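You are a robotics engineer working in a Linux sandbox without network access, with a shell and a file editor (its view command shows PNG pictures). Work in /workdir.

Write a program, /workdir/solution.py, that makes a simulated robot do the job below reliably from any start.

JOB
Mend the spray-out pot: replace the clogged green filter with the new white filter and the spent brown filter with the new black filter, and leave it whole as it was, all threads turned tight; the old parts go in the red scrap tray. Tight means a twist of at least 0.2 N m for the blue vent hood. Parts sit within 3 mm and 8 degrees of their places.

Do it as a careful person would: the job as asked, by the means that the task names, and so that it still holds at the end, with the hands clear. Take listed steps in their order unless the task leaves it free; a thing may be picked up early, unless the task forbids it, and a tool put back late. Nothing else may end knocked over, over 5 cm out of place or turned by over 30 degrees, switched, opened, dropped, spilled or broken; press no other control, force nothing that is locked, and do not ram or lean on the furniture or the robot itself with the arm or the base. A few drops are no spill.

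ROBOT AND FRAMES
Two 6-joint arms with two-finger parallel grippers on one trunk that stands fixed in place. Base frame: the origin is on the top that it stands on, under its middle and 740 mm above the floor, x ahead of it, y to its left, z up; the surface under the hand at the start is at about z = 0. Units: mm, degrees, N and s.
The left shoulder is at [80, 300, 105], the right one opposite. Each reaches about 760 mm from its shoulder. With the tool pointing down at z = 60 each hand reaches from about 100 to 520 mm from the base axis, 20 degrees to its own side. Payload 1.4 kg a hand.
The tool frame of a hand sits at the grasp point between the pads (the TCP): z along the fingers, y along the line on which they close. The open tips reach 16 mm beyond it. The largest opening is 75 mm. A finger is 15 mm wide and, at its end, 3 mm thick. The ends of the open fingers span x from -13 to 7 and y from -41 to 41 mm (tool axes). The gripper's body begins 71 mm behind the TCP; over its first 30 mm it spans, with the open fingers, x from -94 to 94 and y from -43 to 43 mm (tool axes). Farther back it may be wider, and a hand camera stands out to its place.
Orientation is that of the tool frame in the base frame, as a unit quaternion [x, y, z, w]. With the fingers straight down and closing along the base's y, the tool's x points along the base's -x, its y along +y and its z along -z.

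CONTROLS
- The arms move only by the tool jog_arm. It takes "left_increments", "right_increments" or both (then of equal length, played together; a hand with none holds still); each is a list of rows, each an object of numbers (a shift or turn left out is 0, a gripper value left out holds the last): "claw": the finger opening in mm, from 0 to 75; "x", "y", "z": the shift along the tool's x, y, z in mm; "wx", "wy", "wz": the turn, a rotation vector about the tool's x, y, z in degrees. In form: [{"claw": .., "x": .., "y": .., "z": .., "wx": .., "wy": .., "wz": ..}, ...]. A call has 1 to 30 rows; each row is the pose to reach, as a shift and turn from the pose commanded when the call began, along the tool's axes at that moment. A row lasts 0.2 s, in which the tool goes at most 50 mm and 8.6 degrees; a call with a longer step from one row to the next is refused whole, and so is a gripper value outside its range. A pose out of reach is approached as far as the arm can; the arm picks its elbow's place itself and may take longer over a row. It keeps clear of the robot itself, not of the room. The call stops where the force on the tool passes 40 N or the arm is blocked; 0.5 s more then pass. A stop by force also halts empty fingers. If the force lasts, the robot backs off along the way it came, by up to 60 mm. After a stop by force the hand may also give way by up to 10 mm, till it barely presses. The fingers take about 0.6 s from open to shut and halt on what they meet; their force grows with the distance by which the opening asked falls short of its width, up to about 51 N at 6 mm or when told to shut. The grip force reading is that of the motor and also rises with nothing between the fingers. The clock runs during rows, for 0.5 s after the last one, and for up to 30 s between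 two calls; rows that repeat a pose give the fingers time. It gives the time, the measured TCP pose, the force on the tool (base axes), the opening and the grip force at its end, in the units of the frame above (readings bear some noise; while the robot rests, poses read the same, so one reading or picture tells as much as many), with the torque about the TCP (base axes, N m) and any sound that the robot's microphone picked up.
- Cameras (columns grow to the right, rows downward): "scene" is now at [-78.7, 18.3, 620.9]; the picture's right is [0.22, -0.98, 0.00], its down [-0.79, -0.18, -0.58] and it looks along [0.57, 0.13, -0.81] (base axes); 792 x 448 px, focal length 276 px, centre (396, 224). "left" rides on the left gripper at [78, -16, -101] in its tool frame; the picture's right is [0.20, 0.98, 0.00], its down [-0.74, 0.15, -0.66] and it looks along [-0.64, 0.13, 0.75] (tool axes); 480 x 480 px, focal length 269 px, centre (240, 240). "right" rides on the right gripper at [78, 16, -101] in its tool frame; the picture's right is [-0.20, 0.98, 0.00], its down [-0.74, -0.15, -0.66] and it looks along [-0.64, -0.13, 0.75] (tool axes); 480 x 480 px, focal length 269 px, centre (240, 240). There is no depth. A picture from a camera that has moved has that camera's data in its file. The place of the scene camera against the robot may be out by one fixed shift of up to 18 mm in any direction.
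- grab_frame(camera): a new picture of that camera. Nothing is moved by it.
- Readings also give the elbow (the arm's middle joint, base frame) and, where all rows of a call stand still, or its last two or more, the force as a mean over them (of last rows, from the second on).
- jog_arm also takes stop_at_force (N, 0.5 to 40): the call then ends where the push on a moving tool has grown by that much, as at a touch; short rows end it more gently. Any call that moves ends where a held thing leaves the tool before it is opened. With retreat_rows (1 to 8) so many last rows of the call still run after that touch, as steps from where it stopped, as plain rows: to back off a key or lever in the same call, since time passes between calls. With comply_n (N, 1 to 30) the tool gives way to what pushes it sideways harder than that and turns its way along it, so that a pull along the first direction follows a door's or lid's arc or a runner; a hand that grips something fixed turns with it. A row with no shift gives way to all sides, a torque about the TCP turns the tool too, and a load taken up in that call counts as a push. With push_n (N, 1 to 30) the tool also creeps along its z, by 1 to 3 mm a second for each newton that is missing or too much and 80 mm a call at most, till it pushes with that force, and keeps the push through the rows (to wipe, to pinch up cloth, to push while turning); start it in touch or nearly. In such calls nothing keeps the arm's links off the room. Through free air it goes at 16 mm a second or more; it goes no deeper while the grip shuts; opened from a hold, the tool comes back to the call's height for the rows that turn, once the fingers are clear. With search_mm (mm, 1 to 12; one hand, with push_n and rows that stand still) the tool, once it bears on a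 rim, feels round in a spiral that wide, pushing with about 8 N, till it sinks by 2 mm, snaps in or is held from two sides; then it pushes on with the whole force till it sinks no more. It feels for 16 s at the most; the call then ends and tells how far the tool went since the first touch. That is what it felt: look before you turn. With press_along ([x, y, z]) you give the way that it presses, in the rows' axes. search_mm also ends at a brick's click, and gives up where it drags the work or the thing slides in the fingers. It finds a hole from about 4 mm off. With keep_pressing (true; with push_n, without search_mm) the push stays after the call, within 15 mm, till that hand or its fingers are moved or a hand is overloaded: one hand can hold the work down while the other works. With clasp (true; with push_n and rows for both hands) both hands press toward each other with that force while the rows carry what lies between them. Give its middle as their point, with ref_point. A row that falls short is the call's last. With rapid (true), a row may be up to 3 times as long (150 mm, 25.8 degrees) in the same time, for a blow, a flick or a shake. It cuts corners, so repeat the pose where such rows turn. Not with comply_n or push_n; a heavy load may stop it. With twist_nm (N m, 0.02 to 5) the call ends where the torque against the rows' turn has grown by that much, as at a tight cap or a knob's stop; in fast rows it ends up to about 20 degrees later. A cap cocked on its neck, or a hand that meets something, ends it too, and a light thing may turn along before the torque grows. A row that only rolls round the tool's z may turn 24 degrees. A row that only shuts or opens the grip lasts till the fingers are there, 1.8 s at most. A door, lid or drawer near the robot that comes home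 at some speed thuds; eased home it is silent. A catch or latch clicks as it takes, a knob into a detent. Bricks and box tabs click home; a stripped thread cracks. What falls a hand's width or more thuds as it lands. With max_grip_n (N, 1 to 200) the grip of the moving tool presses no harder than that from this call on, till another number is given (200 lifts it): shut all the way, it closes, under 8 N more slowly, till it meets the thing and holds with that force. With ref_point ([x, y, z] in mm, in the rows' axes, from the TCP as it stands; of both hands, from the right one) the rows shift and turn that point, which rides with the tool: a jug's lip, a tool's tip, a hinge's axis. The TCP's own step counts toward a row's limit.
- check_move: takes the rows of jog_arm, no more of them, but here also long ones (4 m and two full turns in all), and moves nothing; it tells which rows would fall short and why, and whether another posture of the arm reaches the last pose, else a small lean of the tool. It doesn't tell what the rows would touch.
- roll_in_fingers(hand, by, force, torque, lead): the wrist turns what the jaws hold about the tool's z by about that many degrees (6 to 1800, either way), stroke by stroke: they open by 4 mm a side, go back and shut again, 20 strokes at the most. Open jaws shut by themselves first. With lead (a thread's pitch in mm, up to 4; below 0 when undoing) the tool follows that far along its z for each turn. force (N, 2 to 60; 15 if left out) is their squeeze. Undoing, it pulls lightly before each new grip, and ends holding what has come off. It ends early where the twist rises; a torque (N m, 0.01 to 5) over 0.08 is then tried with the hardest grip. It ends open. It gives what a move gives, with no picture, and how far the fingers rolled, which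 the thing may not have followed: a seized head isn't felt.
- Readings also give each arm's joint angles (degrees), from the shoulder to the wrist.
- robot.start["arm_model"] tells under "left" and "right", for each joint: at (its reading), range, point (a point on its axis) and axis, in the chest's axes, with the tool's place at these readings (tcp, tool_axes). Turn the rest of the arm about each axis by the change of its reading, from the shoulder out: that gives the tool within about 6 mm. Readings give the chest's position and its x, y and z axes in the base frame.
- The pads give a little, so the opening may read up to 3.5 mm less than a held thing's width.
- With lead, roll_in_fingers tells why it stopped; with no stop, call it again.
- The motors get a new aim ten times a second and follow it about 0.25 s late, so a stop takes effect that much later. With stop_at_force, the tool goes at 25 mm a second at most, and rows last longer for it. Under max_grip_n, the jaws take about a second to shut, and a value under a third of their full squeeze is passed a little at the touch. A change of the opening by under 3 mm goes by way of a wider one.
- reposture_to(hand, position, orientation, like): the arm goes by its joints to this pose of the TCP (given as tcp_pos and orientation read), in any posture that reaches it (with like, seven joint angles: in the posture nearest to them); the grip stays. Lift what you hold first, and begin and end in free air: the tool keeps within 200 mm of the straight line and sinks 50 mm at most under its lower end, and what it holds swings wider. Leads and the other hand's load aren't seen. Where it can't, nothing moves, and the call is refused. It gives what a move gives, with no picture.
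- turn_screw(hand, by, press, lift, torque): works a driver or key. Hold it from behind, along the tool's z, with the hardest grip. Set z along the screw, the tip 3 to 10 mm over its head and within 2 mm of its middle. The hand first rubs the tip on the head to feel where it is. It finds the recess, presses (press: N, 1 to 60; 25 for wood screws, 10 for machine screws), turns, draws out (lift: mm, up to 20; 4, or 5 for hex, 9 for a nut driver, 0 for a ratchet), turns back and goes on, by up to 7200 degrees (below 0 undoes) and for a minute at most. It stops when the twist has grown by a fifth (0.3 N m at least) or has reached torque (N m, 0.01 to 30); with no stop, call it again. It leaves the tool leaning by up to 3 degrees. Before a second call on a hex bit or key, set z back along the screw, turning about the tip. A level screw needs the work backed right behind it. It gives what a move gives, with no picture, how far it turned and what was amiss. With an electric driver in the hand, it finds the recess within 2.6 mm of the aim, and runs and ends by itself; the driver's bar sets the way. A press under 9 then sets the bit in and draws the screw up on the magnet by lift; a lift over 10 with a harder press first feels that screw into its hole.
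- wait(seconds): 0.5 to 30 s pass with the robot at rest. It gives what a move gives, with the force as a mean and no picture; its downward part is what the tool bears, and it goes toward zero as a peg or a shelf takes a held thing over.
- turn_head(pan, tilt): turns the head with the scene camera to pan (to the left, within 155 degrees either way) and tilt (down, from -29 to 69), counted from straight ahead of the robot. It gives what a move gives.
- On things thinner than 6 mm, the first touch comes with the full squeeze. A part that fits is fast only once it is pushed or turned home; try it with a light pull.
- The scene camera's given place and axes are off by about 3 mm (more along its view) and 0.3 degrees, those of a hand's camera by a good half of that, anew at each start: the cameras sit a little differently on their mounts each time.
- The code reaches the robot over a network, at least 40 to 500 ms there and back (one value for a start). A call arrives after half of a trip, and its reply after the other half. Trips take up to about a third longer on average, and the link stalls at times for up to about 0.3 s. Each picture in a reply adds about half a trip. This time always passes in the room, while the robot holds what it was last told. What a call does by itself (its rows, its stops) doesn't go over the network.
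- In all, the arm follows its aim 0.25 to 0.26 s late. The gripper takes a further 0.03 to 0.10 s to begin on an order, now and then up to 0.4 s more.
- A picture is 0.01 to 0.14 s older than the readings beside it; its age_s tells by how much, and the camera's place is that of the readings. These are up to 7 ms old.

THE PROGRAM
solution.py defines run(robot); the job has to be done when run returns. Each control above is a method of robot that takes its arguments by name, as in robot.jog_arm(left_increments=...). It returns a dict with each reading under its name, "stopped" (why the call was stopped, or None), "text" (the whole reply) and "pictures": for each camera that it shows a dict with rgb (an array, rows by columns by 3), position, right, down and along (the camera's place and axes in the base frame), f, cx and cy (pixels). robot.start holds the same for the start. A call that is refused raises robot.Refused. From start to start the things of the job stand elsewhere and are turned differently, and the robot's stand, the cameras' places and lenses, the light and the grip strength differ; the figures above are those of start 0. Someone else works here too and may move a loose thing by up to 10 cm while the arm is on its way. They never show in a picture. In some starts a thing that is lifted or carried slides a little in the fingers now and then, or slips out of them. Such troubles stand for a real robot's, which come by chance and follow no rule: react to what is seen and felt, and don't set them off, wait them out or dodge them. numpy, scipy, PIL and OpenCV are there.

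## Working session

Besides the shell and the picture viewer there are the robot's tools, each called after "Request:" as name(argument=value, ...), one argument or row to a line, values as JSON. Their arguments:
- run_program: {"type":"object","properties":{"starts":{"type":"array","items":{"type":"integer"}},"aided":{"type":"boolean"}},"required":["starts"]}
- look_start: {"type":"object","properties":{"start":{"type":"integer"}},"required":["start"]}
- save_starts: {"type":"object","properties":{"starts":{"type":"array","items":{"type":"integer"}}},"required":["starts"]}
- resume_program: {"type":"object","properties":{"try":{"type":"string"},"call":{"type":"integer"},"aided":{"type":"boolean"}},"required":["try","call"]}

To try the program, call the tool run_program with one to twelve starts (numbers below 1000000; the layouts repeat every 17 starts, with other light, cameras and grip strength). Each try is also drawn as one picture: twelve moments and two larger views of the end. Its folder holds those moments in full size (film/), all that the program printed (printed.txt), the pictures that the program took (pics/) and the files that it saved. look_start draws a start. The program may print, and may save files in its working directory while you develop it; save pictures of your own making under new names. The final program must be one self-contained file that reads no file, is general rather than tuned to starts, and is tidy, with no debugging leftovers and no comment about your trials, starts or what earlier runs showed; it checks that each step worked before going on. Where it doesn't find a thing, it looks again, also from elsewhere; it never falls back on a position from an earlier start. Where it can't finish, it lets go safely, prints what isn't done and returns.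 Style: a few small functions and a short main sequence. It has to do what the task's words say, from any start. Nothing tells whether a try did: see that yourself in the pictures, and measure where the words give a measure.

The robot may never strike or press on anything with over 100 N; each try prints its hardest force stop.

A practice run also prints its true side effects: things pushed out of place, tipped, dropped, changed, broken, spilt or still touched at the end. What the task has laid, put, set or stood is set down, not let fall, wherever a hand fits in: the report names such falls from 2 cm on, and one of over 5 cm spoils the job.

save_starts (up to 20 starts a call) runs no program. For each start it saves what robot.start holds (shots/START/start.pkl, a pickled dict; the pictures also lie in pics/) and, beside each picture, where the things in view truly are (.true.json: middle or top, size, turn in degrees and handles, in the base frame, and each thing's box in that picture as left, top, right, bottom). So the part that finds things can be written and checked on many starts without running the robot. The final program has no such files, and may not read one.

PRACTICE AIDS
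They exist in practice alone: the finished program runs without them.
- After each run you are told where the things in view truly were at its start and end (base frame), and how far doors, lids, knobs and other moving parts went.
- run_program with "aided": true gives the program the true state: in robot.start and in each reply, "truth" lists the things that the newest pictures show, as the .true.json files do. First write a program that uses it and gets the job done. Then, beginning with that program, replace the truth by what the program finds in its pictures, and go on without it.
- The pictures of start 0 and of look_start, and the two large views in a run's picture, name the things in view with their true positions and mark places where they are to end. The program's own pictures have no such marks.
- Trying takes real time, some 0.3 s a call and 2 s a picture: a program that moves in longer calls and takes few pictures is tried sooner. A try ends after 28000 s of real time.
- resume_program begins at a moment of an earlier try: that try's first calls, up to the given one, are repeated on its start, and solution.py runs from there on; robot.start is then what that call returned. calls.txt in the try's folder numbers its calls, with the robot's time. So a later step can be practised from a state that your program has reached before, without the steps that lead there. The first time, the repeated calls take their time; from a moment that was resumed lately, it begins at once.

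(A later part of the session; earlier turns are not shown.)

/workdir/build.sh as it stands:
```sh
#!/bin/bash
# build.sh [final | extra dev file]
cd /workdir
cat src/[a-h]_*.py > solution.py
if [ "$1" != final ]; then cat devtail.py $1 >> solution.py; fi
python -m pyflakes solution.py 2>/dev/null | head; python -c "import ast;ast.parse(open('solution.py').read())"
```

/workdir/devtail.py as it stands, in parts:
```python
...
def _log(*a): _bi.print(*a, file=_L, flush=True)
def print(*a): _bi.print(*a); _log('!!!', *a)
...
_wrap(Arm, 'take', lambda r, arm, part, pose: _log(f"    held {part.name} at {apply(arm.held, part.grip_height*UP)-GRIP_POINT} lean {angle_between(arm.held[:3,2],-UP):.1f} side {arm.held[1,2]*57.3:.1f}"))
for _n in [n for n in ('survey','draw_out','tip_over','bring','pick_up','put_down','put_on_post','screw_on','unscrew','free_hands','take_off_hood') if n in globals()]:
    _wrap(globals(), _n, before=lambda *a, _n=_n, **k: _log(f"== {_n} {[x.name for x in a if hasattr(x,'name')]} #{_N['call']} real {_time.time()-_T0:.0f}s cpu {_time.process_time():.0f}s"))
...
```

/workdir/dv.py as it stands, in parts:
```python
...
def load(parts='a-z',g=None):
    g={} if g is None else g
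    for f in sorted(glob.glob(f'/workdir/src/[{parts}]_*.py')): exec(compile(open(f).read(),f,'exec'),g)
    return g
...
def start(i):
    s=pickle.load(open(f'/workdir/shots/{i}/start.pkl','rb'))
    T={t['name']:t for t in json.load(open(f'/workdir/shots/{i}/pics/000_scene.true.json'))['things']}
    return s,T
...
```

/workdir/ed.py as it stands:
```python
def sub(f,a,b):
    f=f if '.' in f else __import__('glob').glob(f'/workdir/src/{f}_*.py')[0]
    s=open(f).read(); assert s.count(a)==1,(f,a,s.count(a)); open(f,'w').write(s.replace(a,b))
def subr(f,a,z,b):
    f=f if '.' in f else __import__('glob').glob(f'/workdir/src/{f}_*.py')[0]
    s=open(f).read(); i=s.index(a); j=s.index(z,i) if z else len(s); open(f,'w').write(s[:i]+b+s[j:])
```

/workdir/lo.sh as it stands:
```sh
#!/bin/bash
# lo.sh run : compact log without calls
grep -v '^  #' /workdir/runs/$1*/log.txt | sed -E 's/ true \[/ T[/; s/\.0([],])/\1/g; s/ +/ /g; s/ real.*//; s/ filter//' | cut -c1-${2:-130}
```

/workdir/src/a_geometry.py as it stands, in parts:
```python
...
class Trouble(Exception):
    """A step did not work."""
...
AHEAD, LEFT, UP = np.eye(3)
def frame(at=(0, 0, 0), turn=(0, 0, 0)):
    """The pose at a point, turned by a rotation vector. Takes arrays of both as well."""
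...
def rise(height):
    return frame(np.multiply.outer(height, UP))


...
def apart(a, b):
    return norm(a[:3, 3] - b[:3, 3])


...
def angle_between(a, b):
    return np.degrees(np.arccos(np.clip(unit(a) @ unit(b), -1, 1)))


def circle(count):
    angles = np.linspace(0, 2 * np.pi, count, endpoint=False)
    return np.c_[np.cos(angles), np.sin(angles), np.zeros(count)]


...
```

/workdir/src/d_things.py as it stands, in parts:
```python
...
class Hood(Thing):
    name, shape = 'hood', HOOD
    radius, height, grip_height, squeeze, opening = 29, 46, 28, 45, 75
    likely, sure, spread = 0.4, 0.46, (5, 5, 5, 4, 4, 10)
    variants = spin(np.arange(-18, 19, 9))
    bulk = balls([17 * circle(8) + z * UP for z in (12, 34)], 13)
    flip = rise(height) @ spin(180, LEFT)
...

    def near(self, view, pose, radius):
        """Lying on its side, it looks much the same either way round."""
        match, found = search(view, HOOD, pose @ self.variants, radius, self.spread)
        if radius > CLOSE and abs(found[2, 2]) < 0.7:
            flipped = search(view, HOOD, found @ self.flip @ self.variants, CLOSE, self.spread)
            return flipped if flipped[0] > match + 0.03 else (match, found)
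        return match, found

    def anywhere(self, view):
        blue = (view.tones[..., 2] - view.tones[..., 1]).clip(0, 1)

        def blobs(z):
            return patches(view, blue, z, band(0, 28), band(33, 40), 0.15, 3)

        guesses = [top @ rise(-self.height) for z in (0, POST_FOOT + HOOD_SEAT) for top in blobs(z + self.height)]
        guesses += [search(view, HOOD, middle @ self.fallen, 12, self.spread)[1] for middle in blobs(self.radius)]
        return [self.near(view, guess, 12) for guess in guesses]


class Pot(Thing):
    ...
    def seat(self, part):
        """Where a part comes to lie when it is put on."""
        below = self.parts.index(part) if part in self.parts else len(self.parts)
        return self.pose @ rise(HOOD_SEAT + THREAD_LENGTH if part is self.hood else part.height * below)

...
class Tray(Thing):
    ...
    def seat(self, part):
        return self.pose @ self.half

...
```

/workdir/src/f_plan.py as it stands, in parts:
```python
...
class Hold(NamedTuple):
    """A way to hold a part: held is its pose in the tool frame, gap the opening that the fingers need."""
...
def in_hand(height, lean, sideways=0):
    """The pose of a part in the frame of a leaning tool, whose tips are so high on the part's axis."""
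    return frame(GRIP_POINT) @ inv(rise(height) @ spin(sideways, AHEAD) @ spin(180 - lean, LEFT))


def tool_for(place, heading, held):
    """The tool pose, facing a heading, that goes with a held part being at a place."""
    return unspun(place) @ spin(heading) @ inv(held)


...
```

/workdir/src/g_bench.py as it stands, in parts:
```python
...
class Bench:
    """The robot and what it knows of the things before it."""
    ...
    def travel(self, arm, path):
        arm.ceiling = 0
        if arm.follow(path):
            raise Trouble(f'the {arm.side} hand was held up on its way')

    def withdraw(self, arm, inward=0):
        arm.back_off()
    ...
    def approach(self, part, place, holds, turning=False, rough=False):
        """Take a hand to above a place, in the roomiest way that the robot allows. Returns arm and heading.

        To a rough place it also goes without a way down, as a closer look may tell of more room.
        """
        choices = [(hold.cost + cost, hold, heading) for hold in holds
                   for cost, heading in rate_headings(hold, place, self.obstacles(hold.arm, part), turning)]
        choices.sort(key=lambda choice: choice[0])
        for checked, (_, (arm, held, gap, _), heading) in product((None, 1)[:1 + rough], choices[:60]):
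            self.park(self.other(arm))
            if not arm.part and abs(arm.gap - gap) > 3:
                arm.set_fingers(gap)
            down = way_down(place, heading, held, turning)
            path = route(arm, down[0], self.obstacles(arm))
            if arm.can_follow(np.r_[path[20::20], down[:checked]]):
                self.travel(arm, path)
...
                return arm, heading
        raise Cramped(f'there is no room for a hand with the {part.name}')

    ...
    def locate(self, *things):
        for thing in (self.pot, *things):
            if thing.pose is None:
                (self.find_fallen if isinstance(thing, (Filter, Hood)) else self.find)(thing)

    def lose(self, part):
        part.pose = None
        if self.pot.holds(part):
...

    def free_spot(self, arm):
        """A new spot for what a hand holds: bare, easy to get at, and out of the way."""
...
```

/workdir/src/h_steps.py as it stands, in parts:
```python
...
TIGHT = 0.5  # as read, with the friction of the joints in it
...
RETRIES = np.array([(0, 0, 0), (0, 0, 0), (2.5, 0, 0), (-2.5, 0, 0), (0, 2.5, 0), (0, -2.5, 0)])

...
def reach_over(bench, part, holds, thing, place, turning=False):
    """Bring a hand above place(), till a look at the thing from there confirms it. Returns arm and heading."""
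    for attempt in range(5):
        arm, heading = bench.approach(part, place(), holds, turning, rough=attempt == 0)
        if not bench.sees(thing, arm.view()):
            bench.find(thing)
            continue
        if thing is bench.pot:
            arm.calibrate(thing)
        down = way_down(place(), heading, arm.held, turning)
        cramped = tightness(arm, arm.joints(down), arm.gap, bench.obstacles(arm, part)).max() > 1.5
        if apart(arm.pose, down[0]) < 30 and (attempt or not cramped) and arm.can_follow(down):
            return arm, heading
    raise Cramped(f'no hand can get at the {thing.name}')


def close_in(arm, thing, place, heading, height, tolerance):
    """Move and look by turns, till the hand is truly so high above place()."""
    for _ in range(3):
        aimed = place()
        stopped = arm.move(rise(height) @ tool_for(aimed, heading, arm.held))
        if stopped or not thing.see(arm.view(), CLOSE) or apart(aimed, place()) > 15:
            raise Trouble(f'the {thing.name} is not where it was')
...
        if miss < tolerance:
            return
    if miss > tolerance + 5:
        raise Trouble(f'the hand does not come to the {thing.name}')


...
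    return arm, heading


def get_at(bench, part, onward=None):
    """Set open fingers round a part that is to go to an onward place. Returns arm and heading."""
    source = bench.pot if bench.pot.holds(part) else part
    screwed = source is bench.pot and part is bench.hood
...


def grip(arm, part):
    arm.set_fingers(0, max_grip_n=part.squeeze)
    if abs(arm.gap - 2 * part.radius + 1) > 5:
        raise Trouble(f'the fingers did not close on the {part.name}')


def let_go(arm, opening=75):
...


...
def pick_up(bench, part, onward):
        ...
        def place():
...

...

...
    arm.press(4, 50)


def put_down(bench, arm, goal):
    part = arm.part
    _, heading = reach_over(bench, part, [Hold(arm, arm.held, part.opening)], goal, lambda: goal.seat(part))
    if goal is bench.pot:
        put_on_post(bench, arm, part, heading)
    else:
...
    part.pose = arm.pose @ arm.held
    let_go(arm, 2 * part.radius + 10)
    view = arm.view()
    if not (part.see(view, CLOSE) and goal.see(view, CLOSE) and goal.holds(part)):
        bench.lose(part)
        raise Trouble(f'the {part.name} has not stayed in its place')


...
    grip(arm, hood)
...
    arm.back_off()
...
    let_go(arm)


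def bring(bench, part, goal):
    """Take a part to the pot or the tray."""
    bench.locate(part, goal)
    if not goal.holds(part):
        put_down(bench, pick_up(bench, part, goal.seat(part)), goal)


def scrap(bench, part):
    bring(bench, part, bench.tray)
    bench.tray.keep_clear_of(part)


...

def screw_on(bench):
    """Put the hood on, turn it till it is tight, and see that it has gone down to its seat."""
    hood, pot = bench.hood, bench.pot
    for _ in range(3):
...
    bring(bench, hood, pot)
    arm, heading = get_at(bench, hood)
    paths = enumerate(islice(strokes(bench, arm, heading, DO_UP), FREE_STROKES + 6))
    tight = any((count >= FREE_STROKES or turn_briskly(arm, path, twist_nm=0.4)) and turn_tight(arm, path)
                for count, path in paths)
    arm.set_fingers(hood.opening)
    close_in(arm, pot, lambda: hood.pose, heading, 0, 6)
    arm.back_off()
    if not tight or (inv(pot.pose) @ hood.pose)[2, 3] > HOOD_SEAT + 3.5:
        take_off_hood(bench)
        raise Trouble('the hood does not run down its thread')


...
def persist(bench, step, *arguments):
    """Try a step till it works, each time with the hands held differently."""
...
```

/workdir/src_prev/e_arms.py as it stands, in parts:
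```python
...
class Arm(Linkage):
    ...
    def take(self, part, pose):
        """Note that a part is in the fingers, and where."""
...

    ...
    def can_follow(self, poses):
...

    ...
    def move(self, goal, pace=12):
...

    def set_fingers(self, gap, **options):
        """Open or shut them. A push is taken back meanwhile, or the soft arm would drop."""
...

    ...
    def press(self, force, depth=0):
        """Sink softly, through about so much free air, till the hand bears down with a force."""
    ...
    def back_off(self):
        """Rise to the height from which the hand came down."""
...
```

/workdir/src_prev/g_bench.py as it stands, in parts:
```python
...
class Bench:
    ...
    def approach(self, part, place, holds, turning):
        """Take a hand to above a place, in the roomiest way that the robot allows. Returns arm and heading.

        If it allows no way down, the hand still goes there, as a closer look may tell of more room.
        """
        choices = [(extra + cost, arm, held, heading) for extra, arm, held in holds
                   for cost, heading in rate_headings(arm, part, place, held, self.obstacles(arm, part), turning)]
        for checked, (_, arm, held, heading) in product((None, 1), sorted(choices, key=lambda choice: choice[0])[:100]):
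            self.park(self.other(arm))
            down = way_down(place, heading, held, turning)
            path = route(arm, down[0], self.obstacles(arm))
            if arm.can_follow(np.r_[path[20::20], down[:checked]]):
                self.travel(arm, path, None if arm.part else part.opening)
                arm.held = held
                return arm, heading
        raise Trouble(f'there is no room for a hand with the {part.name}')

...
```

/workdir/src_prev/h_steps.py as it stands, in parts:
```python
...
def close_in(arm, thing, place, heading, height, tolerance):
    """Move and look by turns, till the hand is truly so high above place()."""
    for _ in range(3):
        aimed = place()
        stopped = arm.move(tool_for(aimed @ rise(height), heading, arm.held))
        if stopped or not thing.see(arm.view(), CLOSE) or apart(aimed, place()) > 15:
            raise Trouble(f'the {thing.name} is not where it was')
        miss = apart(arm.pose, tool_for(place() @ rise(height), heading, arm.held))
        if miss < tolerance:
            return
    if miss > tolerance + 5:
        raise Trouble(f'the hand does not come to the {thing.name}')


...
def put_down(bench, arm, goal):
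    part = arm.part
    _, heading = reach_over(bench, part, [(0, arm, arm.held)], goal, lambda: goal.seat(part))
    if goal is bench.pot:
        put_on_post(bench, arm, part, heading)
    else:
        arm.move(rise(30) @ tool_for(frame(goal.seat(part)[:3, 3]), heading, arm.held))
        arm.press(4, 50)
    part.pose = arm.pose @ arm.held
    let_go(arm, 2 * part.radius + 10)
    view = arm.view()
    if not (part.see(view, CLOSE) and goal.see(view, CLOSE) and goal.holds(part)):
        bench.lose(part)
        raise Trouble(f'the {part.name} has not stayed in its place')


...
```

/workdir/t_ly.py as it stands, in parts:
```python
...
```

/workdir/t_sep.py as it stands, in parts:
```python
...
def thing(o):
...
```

View /workdir/pics/z.png

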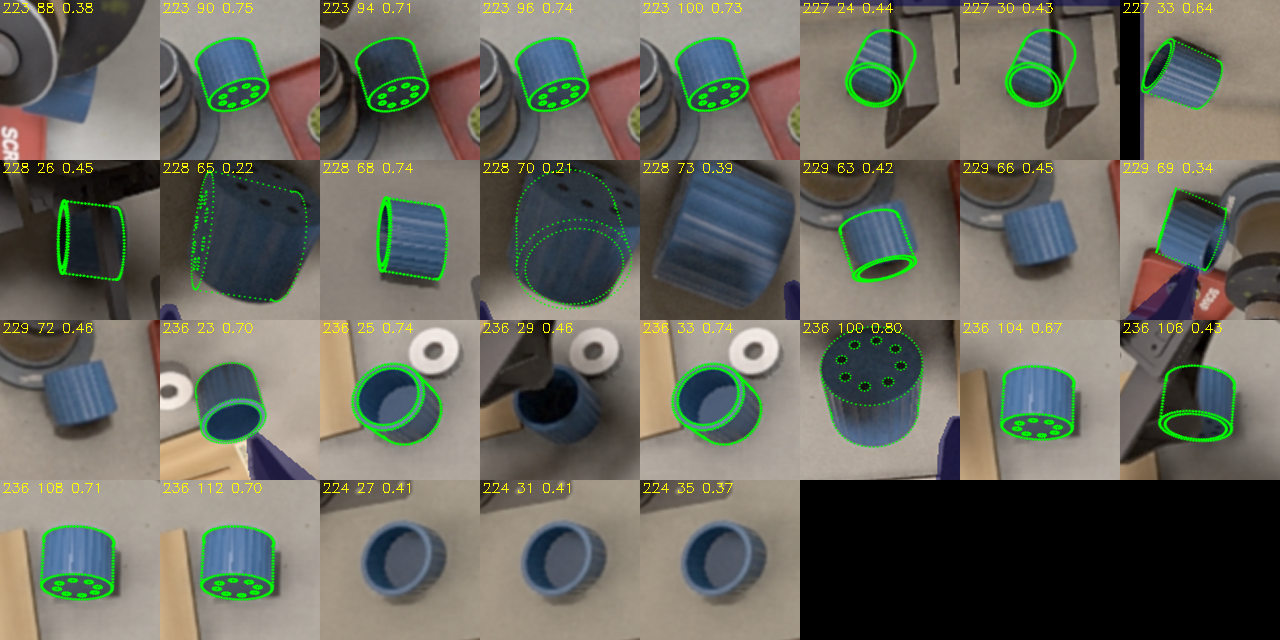

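```bash
cd /workdir; export OMP_NUM_THREADS=1 OPENBLAS_NUM_THREADS=1; python - <<'E'
from ed import *
sub('d','''    fallen = frame(turn=[*(90 * circle(18)), 180 * LEFT]) @ rise(-height / 2)''','''    fallen = frame(turn=np.r_[70 * circle(18), 90 * circle(18), 110 * circle(18), [180 * LEFT]]) @ rise(-height / 2)''')
sub('h','''        stopped = arm.move(tool_for(aimed @ rise(height), heading, arm.held))''','''        stopped = arm.move(rise(height) @ tool_for(aimed, heading, arm.held))''')
sub('h','''        miss = apart(arm.pose, tool_for(place() @ rise(height), heading, arm.held))''','''        miss = apart(arm.pose, rise(height) @ tool_for(place(), heading, arm.held))''')
subr('h','def get_at','def grip','''def reach_round(bench, part, holds, thing, place, turning=False):
    """Set open fingers round a part at place(), going by the look of a thing. Returns arm and heading."""
    arm, heading = reach_over(bench, part, holds, thing, place, turning)
    close_in(arm, thing, place, heading, 20, 6)
    close_in(arm, thing, place, heading, 0, 3)
    return arm, heading


def get_at(bench, part, onward=None):
    """Set open fingers round a part that is to go to an onward place. Returns arm and heading."""
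    source = bench.pot if bench.pot.holds(part) else part
    screwed = source is bench.pot and part is bench.hood
    return reach_round(bench, part, list(bench.holds(part, onward)), source, lambda: part.pose, screwed)


''')
sub('h','''def put_down(bench, arm, goal):''','''def lower(arm, place, heading):
    arm.move(rise(30) @ tool_for(frame(place[:3, 3]), heading, arm.held))
    arm.press(4, 50)


def put_down(bench, arm, goal):''')
sub('h','''        arm.move(rise(30) @ tool_for(frame(goal.seat(part)[:3, 3]), heading, arm.held))
        arm.press(4, 50)
''','''        lower(arm, goal.seat(part), heading)
''')
subr('h','def bring','def scrap','''def tip_over(bench, hood):
    """Grip the fallen hood with the hand leaning one way, and set it down with the hand leaning the other way."""
    upward = hood.flip if hood.pose[2, 2] < -0.7 else frame()
    tilt = angle_between((hood.pose @ upward)[:3, 2], UP)
    holds = [Hold(arm, in_hand(hood.height / 2, way * (tilt - TIP)), hood.opening) for arm in bench.arms for way in (1, -1)]
    arm, _ = reach_round(bench, hood, holds, hood, lambda: hood.pose @ upward)
    grip(arm, hood)
    arm.take(hood, arm.pose @ in_hand(hood.height / 2, np.copysign(TIP, arm.held[0, 2] * (TIP - tilt))))
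    bench.lose(hood)
    arm.back_off()
    spot = bench.free_spot(arm).pose
    _, heading = bench.approach(hood, spot, [Hold(arm, arm.held, hood.opening)])
    lower(arm, spot, heading)
    let_go(arm)


def bring(bench, part, goal):
    """Take a part to the pot or the tray."""
    bench.locate(part, goal)
    if not goal.holds(part):
        put_down(bench, pick_up(bench, part, goal.seat(part)), goal)


''')
sub('h','''    hood, pot = bench.hood, bench.pot
    bring(bench, hood, pot)
''','''    hood, pot = bench.hood, bench.pot
    for _ in range(3):
        bench.locate(hood)
        if hood.pose[2, 2] < 0.7:
            tip_over(bench, hood)
    bring(bench, hood, pot)
''')
sub('h','''RETRIES = np''','''TIP = 35  # the lean of the hand to either side in tipping the hood over
RETRIES = np''')
sub('h','''        if apart(arm.pose, down[0]) < 30 and (attempt or not cramped) and arm.can_follow(down):
            arm.ceiling = down[0, 2, 3]
            return''','''        if apart(arm.pose, down[0]) < 30 and (attempt or not cramped) and arm.can_follow(down):
            return''')
sub('g','''                arm.held = held
                return arm, heading''','''                arm.held, arm.ceiling = held, down[0, 2, 3]
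                return arm, heading''')
sub('devtail.py',"'tip_up'","'tip_over'")
import pickle
c=pickle.load(open('lying.pkl','rb')); pickle.dump([x for x in c if x[0][-3:] in ('229',)],open('lying2.pkl','wb'))
E
sed -i "s/open('lying.pkl'/open(sys.argv[2]/" t_ly.py; python t_ly.py 2 lying2.pkl; python - <<'E'
from dv import *
load('a-h',globals())
for l in (20,-20,57): print(l,in_hand(23,l)[0,2])
E
```

```text
229 63 S m 0.42 up 0.33 tilt 91/111 hd 22 err 8 | 229 66 S m 0.45 up 0.45 tilt 1/111 hd 152 err 267
229 69 H m 0.53 up 0.31 tilt 110/111 hd -153 err 12 | 229 72 S m 0.46 up 0.46 tilt 1/111 hd 132 err 268
25.049505949020386
20 -0.34202014332566893
-20 0.3420201433256686
57 -0.8386705679454239
```

```bash
cd /workdir; python - <<'E'
from ed import *
sub('h','''        if apart(arm.pose, down[0]) < 30 and (attempt or not cramped) and arm.can_follow(down):
            return''','''        if apart(arm.pose, down[0]) < 30 and (attempt or not cramped) and arm.can_follow(down):
            arm.ceiling = down[0, 2, 3]
            return''')
sub('g','''                arm.held, arm.ceiling = held, down[0, 2, 3]
''','''                arm.held = held
''')
sub('g','''            raise Trouble(f'the {arm.side} hand was held up on its way')
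''','''            raise Trouble(f'the {arm.side} hand was held up on its way')
        arm.ceiling = path[-1, 2, 3]
''')
sub('h','''def screw_on(bench):
    """Put the hood on, turn it till it is tight, and see that it has gone down to its seat."""
    hood, pot = bench.hood, bench.pot
    for _ in range(3):
        bench.locate(hood)
        if hood.pose[2, 2] < 0.7:
            tip_over(bench, hood)
''','''def stand_up(bench, hood):
    for _ in range(4):
        bench.locate(hood)
        if hood.pose[2, 2] > 0.7:
            return
        tip_over(bench, hood)
    raise Trouble('the hood does not stand up')


def screw_on(bench):
    """Put the hood on, turn it till it is tight, and see that it has gone down to its seat."""
    hood, pot = bench.hood, bench.pot
    stand_up(bench, hood)
''')
E
cat > exp9.py <<'E'
def _topple(b, rng, high):
    hood = b.hood
    arm = pick_up(b, hood, None)
    spot = b.free_spot(arm).pose
    lean = rng.choice([-1, 1]) * 30
    _, heading = b.approach(hood, spot, [Hold(arm, in_hand(28, -25), 75)])
    if high: arm.move(rise(60) @ arm.pose)
    else: arm.move(rise(-40) @ arm.pose)
    _log('@@@ topple', high, arm.pose[:3, 3]); arm.part = None; arm.set_fingers(75); arm.back_off(); b.lose(hood); b.robot.wait(seconds=2)
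def _invert(b):
    hood = b.hood
    arm, _ = reach_round(b, hood, [Hold(a, in_hand(23, w * 125), 75) for a in b.arms for w in (1, -1)], hood, lambda: hood.pose)
    grip(arm, hood); w = -np.sign(arm.held[0, 2])
    arm.take(hood, arm.pose @ in_hand(23, -w * 35)); b.lose(hood); arm.back_off()
    spot = b.free_spot(arm).pose
    _, heading = b.approach(hood, spot, [Hold(arm, arm.held, 75)]); lower(arm, spot, heading); let_go(arm); _log('@@@ inverted')
def dev_run(robot):
    rng = np.random.default_rng(int(robot.start['pictures']['scene']['rgb'].astype(int).sum()))
    b = Bench(robot); persist(b, survey); persist(b, take_off_hood)
    b.lean = 34
    def mess1(b): b.lean = 34; b.locate(b.hood); _topple(b, rng, True)
    def mess2(b):
        b.locate(b.hood)
        if b.hood.pose[2, 2] > .7: tip_over(b, b.hood); b.locate(b.hood)
        if abs(b.hood.pose[2, 2]) < .5: _invert(b)
    for mess in (mess1, mess2):
        if not persist(b, mess): break
        ok = persist(b, stand_up, b.hood); _log('@@@ stood', ok, _N['truth'].get('blue vent hood'))
        if not ok: break
    persist(b, clear_away)
E
./build.sh exp9.py
```

```text
(no output)
```

Request:
run_program(
  starts=[0,2,5,12],
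  aided=true,
)

```text
start 0: the program ran to its end; ended at 563 s after 233 calls; force stops 0; side effects: none; picture: runs/027_start0/film.png
truly, at the start (base frame, mm): spray-out pot middle [298.0, 1.0, 71.0], turned -112.0 degrees; white filter middle [339.0, 387.0, 8.0], turned -113.0 degrees; black filter middle [302.0, 286.0, 15.0], turned -75.0 degrees; blue vent hood middle [283.0, -34.0, 121.0], turned -112.0 degrees; scrap tray top [307.0, -239.0, 4.0], turned -105.0 degrees; red scrap tray middle [307.0, -239.0, 11.0], turned -105.0 degrees; red bead middle [318.0, -458.0, 7.0], turned -89.0 degrees; filter board middle [224.0, 218.0, 7.0], turned -97.0 degrees; spray-out pot leaflet middle [545.0, -26.0, 133.0], turned -86.0 degrees
truly, at the end (base frame, mm): spray-out pot middle [297.0, 1.0, 71.0], turned -112.0 degrees; white filter middle [339.0, 387.0, 8.0], turned -113.0 degrees; black filter middle [302.0, 286.0, 15.0], turned -75.0 degrees; blue vent hood middle [412.0, -115.0, 23.0], turned -49.0 degrees; clogged green filter middle [284.0, -34.0, 114.0], turned -112.0 degrees; spent brown filter middle [284.0, -34.0, 130.0], turned -112.0 degrees; scrap tray top [307.0, -239.0, 4.0], turned -105.0 degrees; red scrap tray middle [307.0, -239.0, 11.0], turned -105.0 degrees; filter board middle [224.0, 218.0, 7.0], turned -97.0 degrees; red bead middle [318.0, -458.0, 7.0], turned -89.0 degrees; spray-out pot leaflet middle [545.0, -26.0, 133.0], turned -86.0 degrees; brass key peg middle [-42.0, -118.0, 11.0], turned -89.0 degrees
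there is no room for a hand with the hood

start 2: the program ran to its end; ended at 363 s after 146 calls; force stops 0; side effects: none; picture: runs/027_start2/film.png
truly, at the start (base frame, mm): spray-out pot middle [146.0, 151.0, 71.0], turned -165.0 degrees; white filter middle [372.0, 370.0, 8.0], turned 135.0 degrees; black filter middle [259.0, 294.0, 17.0], turned 165.0 degrees; blue vent hood middle [110.0, 141.0, 121.0], turned -165.0 degrees; scrap tray top [169.0, -66.0, 4.0], turned -58.0 degrees; red bead middle [268.0, -308.0, 7.0], turned -89.0 degrees; filter board middle [204.0, 353.0, 7.0], turned -87.0 degrees; spray-out pot leaflet middle [476.0, 53.0, 133.0], turned -100.0 degrees; red scrap tray middle [169.0, -66.0, 11.0], turned -58.0 degrees
truly, at the end (base frame, mm): spray-out pot middle [144.0, 149.0, 71.0], turned -162.0 degrees; white filter middle [372.0, 370.0, 8.0], turned 135.0 degrees; black filter middle [259.0, 294.0, 17.0], turned 165.0 degrees; blue vent hood middle [297.0, -2.0, 29.0], turned -53.0 degrees; clogged green filter middle [108.0, 137.0, 114.0], turned -161.0 degrees; spent brown filter middle [108.0, 137.0, 130.0], turned -161.0 degrees; scrap tray top [169.0, -66.0, 4.0], turned -58.0 degrees; red bead middle [268.0, -308.0, 7.0], turned -89.0 degrees; filter board middle [204.0, 353.0, 7.0], turned -87.0 degrees; red scrap tray middle [169.0, -66.0, 11.0], turned -58.0 degrees; spray-out pot leaflet middle [476.0, 53.0, 133.0], turned -100.0 degrees
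there is no room for a hand with the hood
there is no room for a hand with the hood
there is no room for a hand with the hood
there is no room for a hand with the hood
there is no room for a hand with the hood
there is no room for a hand with the hood

start 5: the program ran to its end; ended at 572 s after 234 calls; force stops 0; side effects: none; picture: runs/027_start5/film.png
truly, at the start (base frame, mm): spray-out pot middle [368.0, -50.0, 71.0], turned -86.0 degrees; white filter middle [180.0, 22.0, 8.0], turned 131.0 degrees; black filter middle [382.0, 321.0, 8.0], turned 94.0 degrees; blue vent hood middle [371.0, -87.0, 121.0], turned -86.0 degrees; scrap tray top [249.0, -275.0, 4.0], turned -84.0 degrees; red scrap tray middle [249.0, -275.0, 11.0], turned -84.0 degrees; red bead middle [318.0, -458.0, 7.0], turned -89.0 degrees; filter board middle [215.0, 265.0, 7.0], turned -78.0 degrees; spray-out pot leaflet middle [574.0, 14.0, 133.0], turned -88.0 degrees
truly, at the end (base frame, mm): spray-out pot middle [368.0, -50.0, 71.0], turned -86.0 degrees; white filter middle [180.0, 22.0, 8.0], turned 131.0 degrees; black filter middle [382.0, 321.0, 8.0], turned 94.0 degrees; blue vent hood middle [468.0, -281.0, 23.0], turned 79.0 degrees; clogged green filter middle [371.0, -86.0, 114.0], turned -86.0 degrees; spent brown filter middle [371.0, -86.0, 130.0], turned -86.0 degrees; scrap tray top [249.0, -275.0, 4.0], turned -84.0 degrees; red scrap tray middle [249.0, -275.0, 11.0], turned -84.0 degrees; filter board middle [215.0, 265.0, 7.0], turned -78.0 degrees; red bead middle [318.0, -458.0, 7.0], turned -89.0 degrees; spray-out pot leaflet middle [574.0, 14.0, 133.0], turned -88.0 degrees

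start 12: the program ran to its end; ended at 476 s after 204 calls; force stops 0; side effects: none; picture: runs/027_start12/film.png
truly, at the start (base frame, mm): spray-out pot middle [204.0, -68.0, 71.0], turned -55.0 degrees; white filter middle [308.0, 275.0, 17.0], turned -164.0 degrees; black filter middle [121.0, 116.0, 8.0], turned 126.0 degrees; blue vent hood middle [225.0, -99.0, 121.0], turned -55.0 degrees; scrap tray top [266.0, -290.0, 4.0], turned -99.0 degrees; red scrap tray middle [266.0, -290.0, 11.0], turned -99.0 degrees; filter board middle [310.0, 193.0, 7.0], turned -84.0 degrees; spray-out pot leaflet middle [509.0, -86.0, 133.0], turned -94.0 degrees
truly, at the end (base frame, mm): spray-out pot middle [204.0, -68.0, 71.0], turned -55.0 degrees; white filter middle [308.0, 275.0, 17.0], turned -164.0 degrees; black filter middle [121.0, 116.0, 8.0], turned 126.0 degrees; blue vent hood middle [187.0, 269.0, 29.0], turned 146.0 degrees; clogged green filter middle [226.0, -99.0, 114.0], turned -55.0 degrees; spent brown filter middle [226.0, -99.0, 130.0], turned -55.0 degrees; scrap tray top [266.0, -290.0, 4.0], turned -99.0 degrees; red scrap tray middle [266.0, -290.0, 11.0], turned -99.0 degrees; filter board middle [310.0, 193.0, 7.0], turned -84.0 degrees; red bead middle [318.0, -508.0, 7.0], turned -89.0 degrees; spray-out pot leaflet middle [509.0, -86.0, 133.0], turned -94.0 degrees
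there is no room for a hand with the hood
the hood has not stayed in its place
there is no room for a hand with the hood
there is no room for a hand with the hood
there is no room for a hand with the hood
there is no room for a hand with the hood
```

```bash
cd /workdir; for s in 0 2 5 12; do echo "--- $s"; ./lo.sh 027_start$s 125 | sed -n '/== take_off_hood/,$p' | sed -n '/== pick_up/,$p' | grep -E "@@@|tip_over|approach|!!!|put_down|STOP|hood m" | grep -v "held hood" | awk '/hood m/{if(p)next; p=1; print; next}{p=0; print}' | sed -E 's/ h-?[0-9]+ T/ T/; s/ yaw [^ ]+//; s/.name.*tilt/tilt/' | uniq | head -34; done
```

```text
--- 0
 approach right lean 28 side 0 heading 115 rel 45 to [140.1 -79.8 1.4]
 v25 #104 hood m=0.75 [140.2 -76.1 2. ] t[ 1.3 -0. ] T[142, -81, 23] tilt 0
!!! there is no room for a hand with the hood
== put_down ['free spot'] #113
 approach right lean 28 side -0 heading 102 rel 15 to [ 80. 120. 0.]
 v31 #123 hood m=0.75 [ 79.9 127.3 6. ] t[1.2 0. ] T[81, 123, 23] tilt 0
 approach left lean 32 side 0 heading -53 rel 30 to [ 79.9 127.3 6. ]
 v32 #127 hood m=0.65 [ 72.4 108.3 9.3] t[-2.6 0.1] T[81, 123, 23] tilt 0
 approach left lean -25 side 0 heading 72 rel 90 to [360. 200. 0.]
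@@@ topple True [363.3 210. 160.9]
 v36 #141 hood m=0.67 [400.8 297.1 47. ] t[ 51.1 170. ] T[396, 301, 23] tilt 180
== tip_over ['hood'] #141
 approach left lean 33 side 0 heading -16 rel -15 to [402.7 296.5 1.1]
 v37 #144 hood m=0.69 [399.8 302.9 50.8] t[-124.4 126.5] T[396, 301, 23] tilt 180
 approach left lean -35 side -0 heading 3 rel 90 to [ 80. -100. 0.]
 v41 #161 NO hood m=0.42 None T[100, -80, 29] tilt 90
== tip_over ['hood'] #162
 approach right lean 56 side 0 heading 42 rel -45 to [ 71.8 -90.6 41.6]
 v43 #167 hood m=0.75 [119.1 -76.8 34.1] t[ 8.5 -91.2] T[100, -80, 29] tilt 90
 approach right lean -56 side 0 heading -30 rel -105 to [119.1 -76.8 34.1]
 v44 #172 hood m=0.73 [126. -79.2 29.5] t[ 4. -90.] T[107, -79, 29] tilt 90
 approach right lean -35 side -0 heading -90 rel -90 to [ 460. -300. 0.]
 v48 #189 hood m=0.79 [ 460. -289.2 -1.2] t[-2.9 0.2] T[467, -287, 23] tilt 0
@@@ stood True {tilt': 0, 'foot_top_z
== tip_over ['hood'] #189
 approach right lean 32 side 0 heading 32 rel 30 to [ 460. -289.2 -1.2]
 v49 #192 hood m=0.76 [ 467.5 -290.5 -1.5] t[-1.1 -0.9] T[467, -287, 23] tilt 0
 approach right lean 32 side 0 heading 46 rel 45 to [ 467.5 -290.5 -1.5]
 v50 #195 hood m=0.72 [ 468.1 -291.6 -2. ] t[-0.8 -1.1] T[467, -287, 23] tilt 0
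 approach right lean -35 side 0 heading 124 rel 75 to [ 180. -160. 0.]
 v54 #212 hood m=0.60 [ 169.3 -148.2 31.9] t[74.8 53.8] T[188, -167, 29] tilt 90
 approach right lean -125 side 0 heading 129 rel 75 to [ 169.3 -148.2 31.9]
 v55 #215 hood m=0.65 [ 168.5 -148.7 31.8] t[73.2 54. ] T[188, -167, 29] tilt 90
 approach right lean 35 side -0 heading 28 rel 0 to [ 400. -120. 0.]
--- 2
 approach left lean 32 side 0 heading -2 rel 45 to [302.6 36.9 -7.4]
 v26 #106 hood m=0.66 [301.5 37.5 -5.9] t[-0.5 -0.4] T[320, 43, 23] tilt 0
 approach left lean -25 side 0 heading -120 rel -105 to [360. 220. 0.]
@@@ topple True [356.1 212.5 160.5]
 v30 #120 hood m=0.66 [301.3 142.3 37.7] t[-124.9 -128.4] T[320, 144, 23] tilt 180
== tip_over ['hood'] #120
 approach left lean 34 side 0 heading -123 rel -90 to [300.8 142.8 -8.3]
 v31 #123 hood m=0.80 [300.4 143.6 36.3] t[ -17.4 -178.6] T[320, 144, 23] tilt 180
 approach left lean -35 side -0 heading -144 rel -90 to [280. 0. 0.]
 v35 #139 hood m=0.55 [266.7 1.1 -9.8] t[70.7 50.5] T[297, -2, 29] tilt 90
== tip_over ['hood'] #139
!!! there is no room for a hand with the hood
== tip_over ['hood'] #140
!!! there is no room for a hand with the hood
== tip_over ['hood'] #141
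!!! there is no room for a hand with the hood
== tip_over ['hood'] #142
!!! there is no room for a hand with the hood
== tip_over ['hood'] #143
!!! there is no room for a hand with the hood
== tip_over ['hood'] #144
!!! there is no room for a hand with the hood
@@@ stood False {tilt': 90, 'foot_top_z
--- 5
 approach right lean 32 side 0 heading 78 rel 30 to [ 219.4 -120.8 0.8]
 v26 #106 hood m=0.71 [ 217.1 -122.7 -0.9] t[-0.5 1.6] T[215, -118, 23] tilt 0
 approach right lean -25 side 0 heading 9 rel -75 to [ 80. -100. 0.]
 STOP fell short None
@@@ topple True [ 86.4 -98.6 115.8]
 v30 #121 hood m=0.52 [ 62. -110.2 33.8] t[-22.3 88.6] T[78, -98, 29] tilt 90
== tip_over ['hood'] #121
 approach right lean 56 side 0 heading 29 rel -60 to [ 62. -110.2 33.8]
 v31 #124 hood m=0.73 [ 60.7 -110.4 33.8] t[-22.6 87.4] T[78, -98, 29] tilt 90
 approach right lean 35 side 0 heading 100 rel 15 to [100. 120. 0.]
 v35 #140 hood m=0.73 [107.4 122.6 4.7] t[-0.1 1.2] T[104, 126, 23] tilt 0
@@@ stood True {tilt': 0, 'foot_top_z':
== tip_over ['hood'] #140
 approach left lean 34 side 0 heading -45 rel 30 to [107.4 122.6 4.7]
 v36 #144 hood m=0.73 [ 94.4 105.9 11.3] t[-4.4 0.4] T[104, 126, 23] tilt 0
 approach left lean -35 side 0 heading 70 rel 105 to [320. 120. 0.]
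 v40 #160 hood m=0.63 [330.7 134.7 32.7] t[ 86.6 -29.2] T[324, 115, 29] tilt 90
 approach left lean -125 side 0 heading 59 rel 90 to [330.7 134.7 32.7]
 v41 #166 hood m=0.67 [315.9 91.5 29.3] t[-83. 28.6] T[324, 115, 29] tilt 90
 approach right lean 125 side 0 heading 57 rel 0 to [315.9 91.5 29.3]
 v42 #170 hood m=0.63 [319.3 91.4 30.7] t[-82.4 35.4] T[324, 115, 29] tilt 90
 approach right lean -35 side -0 heading -77 rel -90 to [ 400. -220. 0.]
@@@ inverted
 v46 #187 hood m=0.70 [ 404.5 -214.9 44.4] t[144.5 95.6] T[403, -216, 23] tilt 180
== tip_over ['hood'] #187
 approach right lean 28 side 0 heading 13 rel 0 to [ 407.5 -219.4 -1.3]
 v47 #190 hood m=0.69 [ 407. -215.9 45. ] t[ -46.5 -173.3] T[403, -216, 23] tilt 180
 approach right lean -35 side 0 heading 9 rel -75 to [ 80. -120. 0.]
 v51 #206 hood m=0.60 [ 118.5 -107. 33.5] t[ 14.6 -88.7] T[90, -104, 29] tilt 90
== tip_over ['hood'] #206
 approach right lean -55 side 0 heading -2 rel -75 to [ 118.5 -107. 33.5]
 v52 #211 hood m=0.76 [124.5 -97.7 33.7] t[ 13. -89.3] T[90, -104, 29] tilt 90
 approach right lean 55 side 0 heading 177 rel 105 to [124.5 -97.7 33.7]
 v53 #215 hood m=0.66 [ 124.7 -100.2 38.9] t[ 13.6 -88.7] T[90, -104, 29] tilt 90
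--- 12
 approach left lean 32 side 0 heading -45 rel 0 to [339.2 21. -0.9]
 v25 #104 hood m=0.70 [348.5 23.9 0.9] t[0. 0.4] T[347, 25, 23] tilt 0
 approach left lean -25 side 0 heading 100 rel 105 to [480. 260. 0.]
@@@ topple True [479.5 267.8 162.3]
 v29 #118 hood m=0.70 [464.9 348. 49.1] t[ 109.8 -141.8] T[464, 351, 23] tilt 180
== tip_over ['hood'] #118
 approach left lean 34 side 0 heading 7 rel 0 to [464.4 347.7 3.1]
 v30 #121 hood m=0.76 [465.1 350.6 45.6] t[ -41. -174.3] T[464, 351, 23] tilt 180
 approach left lean -35 side -0 heading 48 rel 75 to [180. 240. 0.]
 v34 #137 hood m=0.68 [176.1 219.9 32.9] t[-66.9 58.6] T[193, 238, 29] tilt 90
== tip_over ['hood'] #137
 approach left lean 54 side 0 heading 40 rel 75 to [176.1 219.9 32.9]
 v35 #140 hood m=0.71 [176.5 220.3 32.9] t[-67.7 58.3] T[193, 238, 29] tilt 90
 approach left lean 35 side -0 heading -102 rel -15 to [ 80. -140. 0.]
 v39 #157 hood m=0.73 [ 76.4 -146.7 53.3] t[ 80.8 -159.7] T[76, -145, 23] tilt 180
== tip_over ['hood'] #157
 approach left lean 34 side 0 heading -103 rel -15 to [ 75.7 -147.1 7.3]
 v40 #160 hood m=0.69 [ 76. -146.7 52.6] t[ 59.8 -168.7] T[76, -145, 23] tilt 180
!!! there is no room for a hand with the hood
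== put_down ['free spot'] #170
 approach left lean -35 side -0 heading 57 rel 75 to [180. 260. 0.]
 v46 #181 NO hood m=0.12 None T[187, 269, 29] tilt 90
!!! the hood has not stayed in its place
 v47 #183 hood m=0.71 [198.2 286.3 32.4] t[ 74.5 -50.7] T[187, 269, 29] tilt 90
== tip_over ['hood'] #183
!!! there is no room for a hand with the hood
== tip_over ['hood'] #188
!!! there is no room for a hand with the hood
== tip_over ['hood'] #193
!!! there is no room for a hand with the hood
== tip_over ['hood'] #198
!!! there is no room for a hand with the hood
@@@ stood False {tilt': 90, 'foot_top_
```

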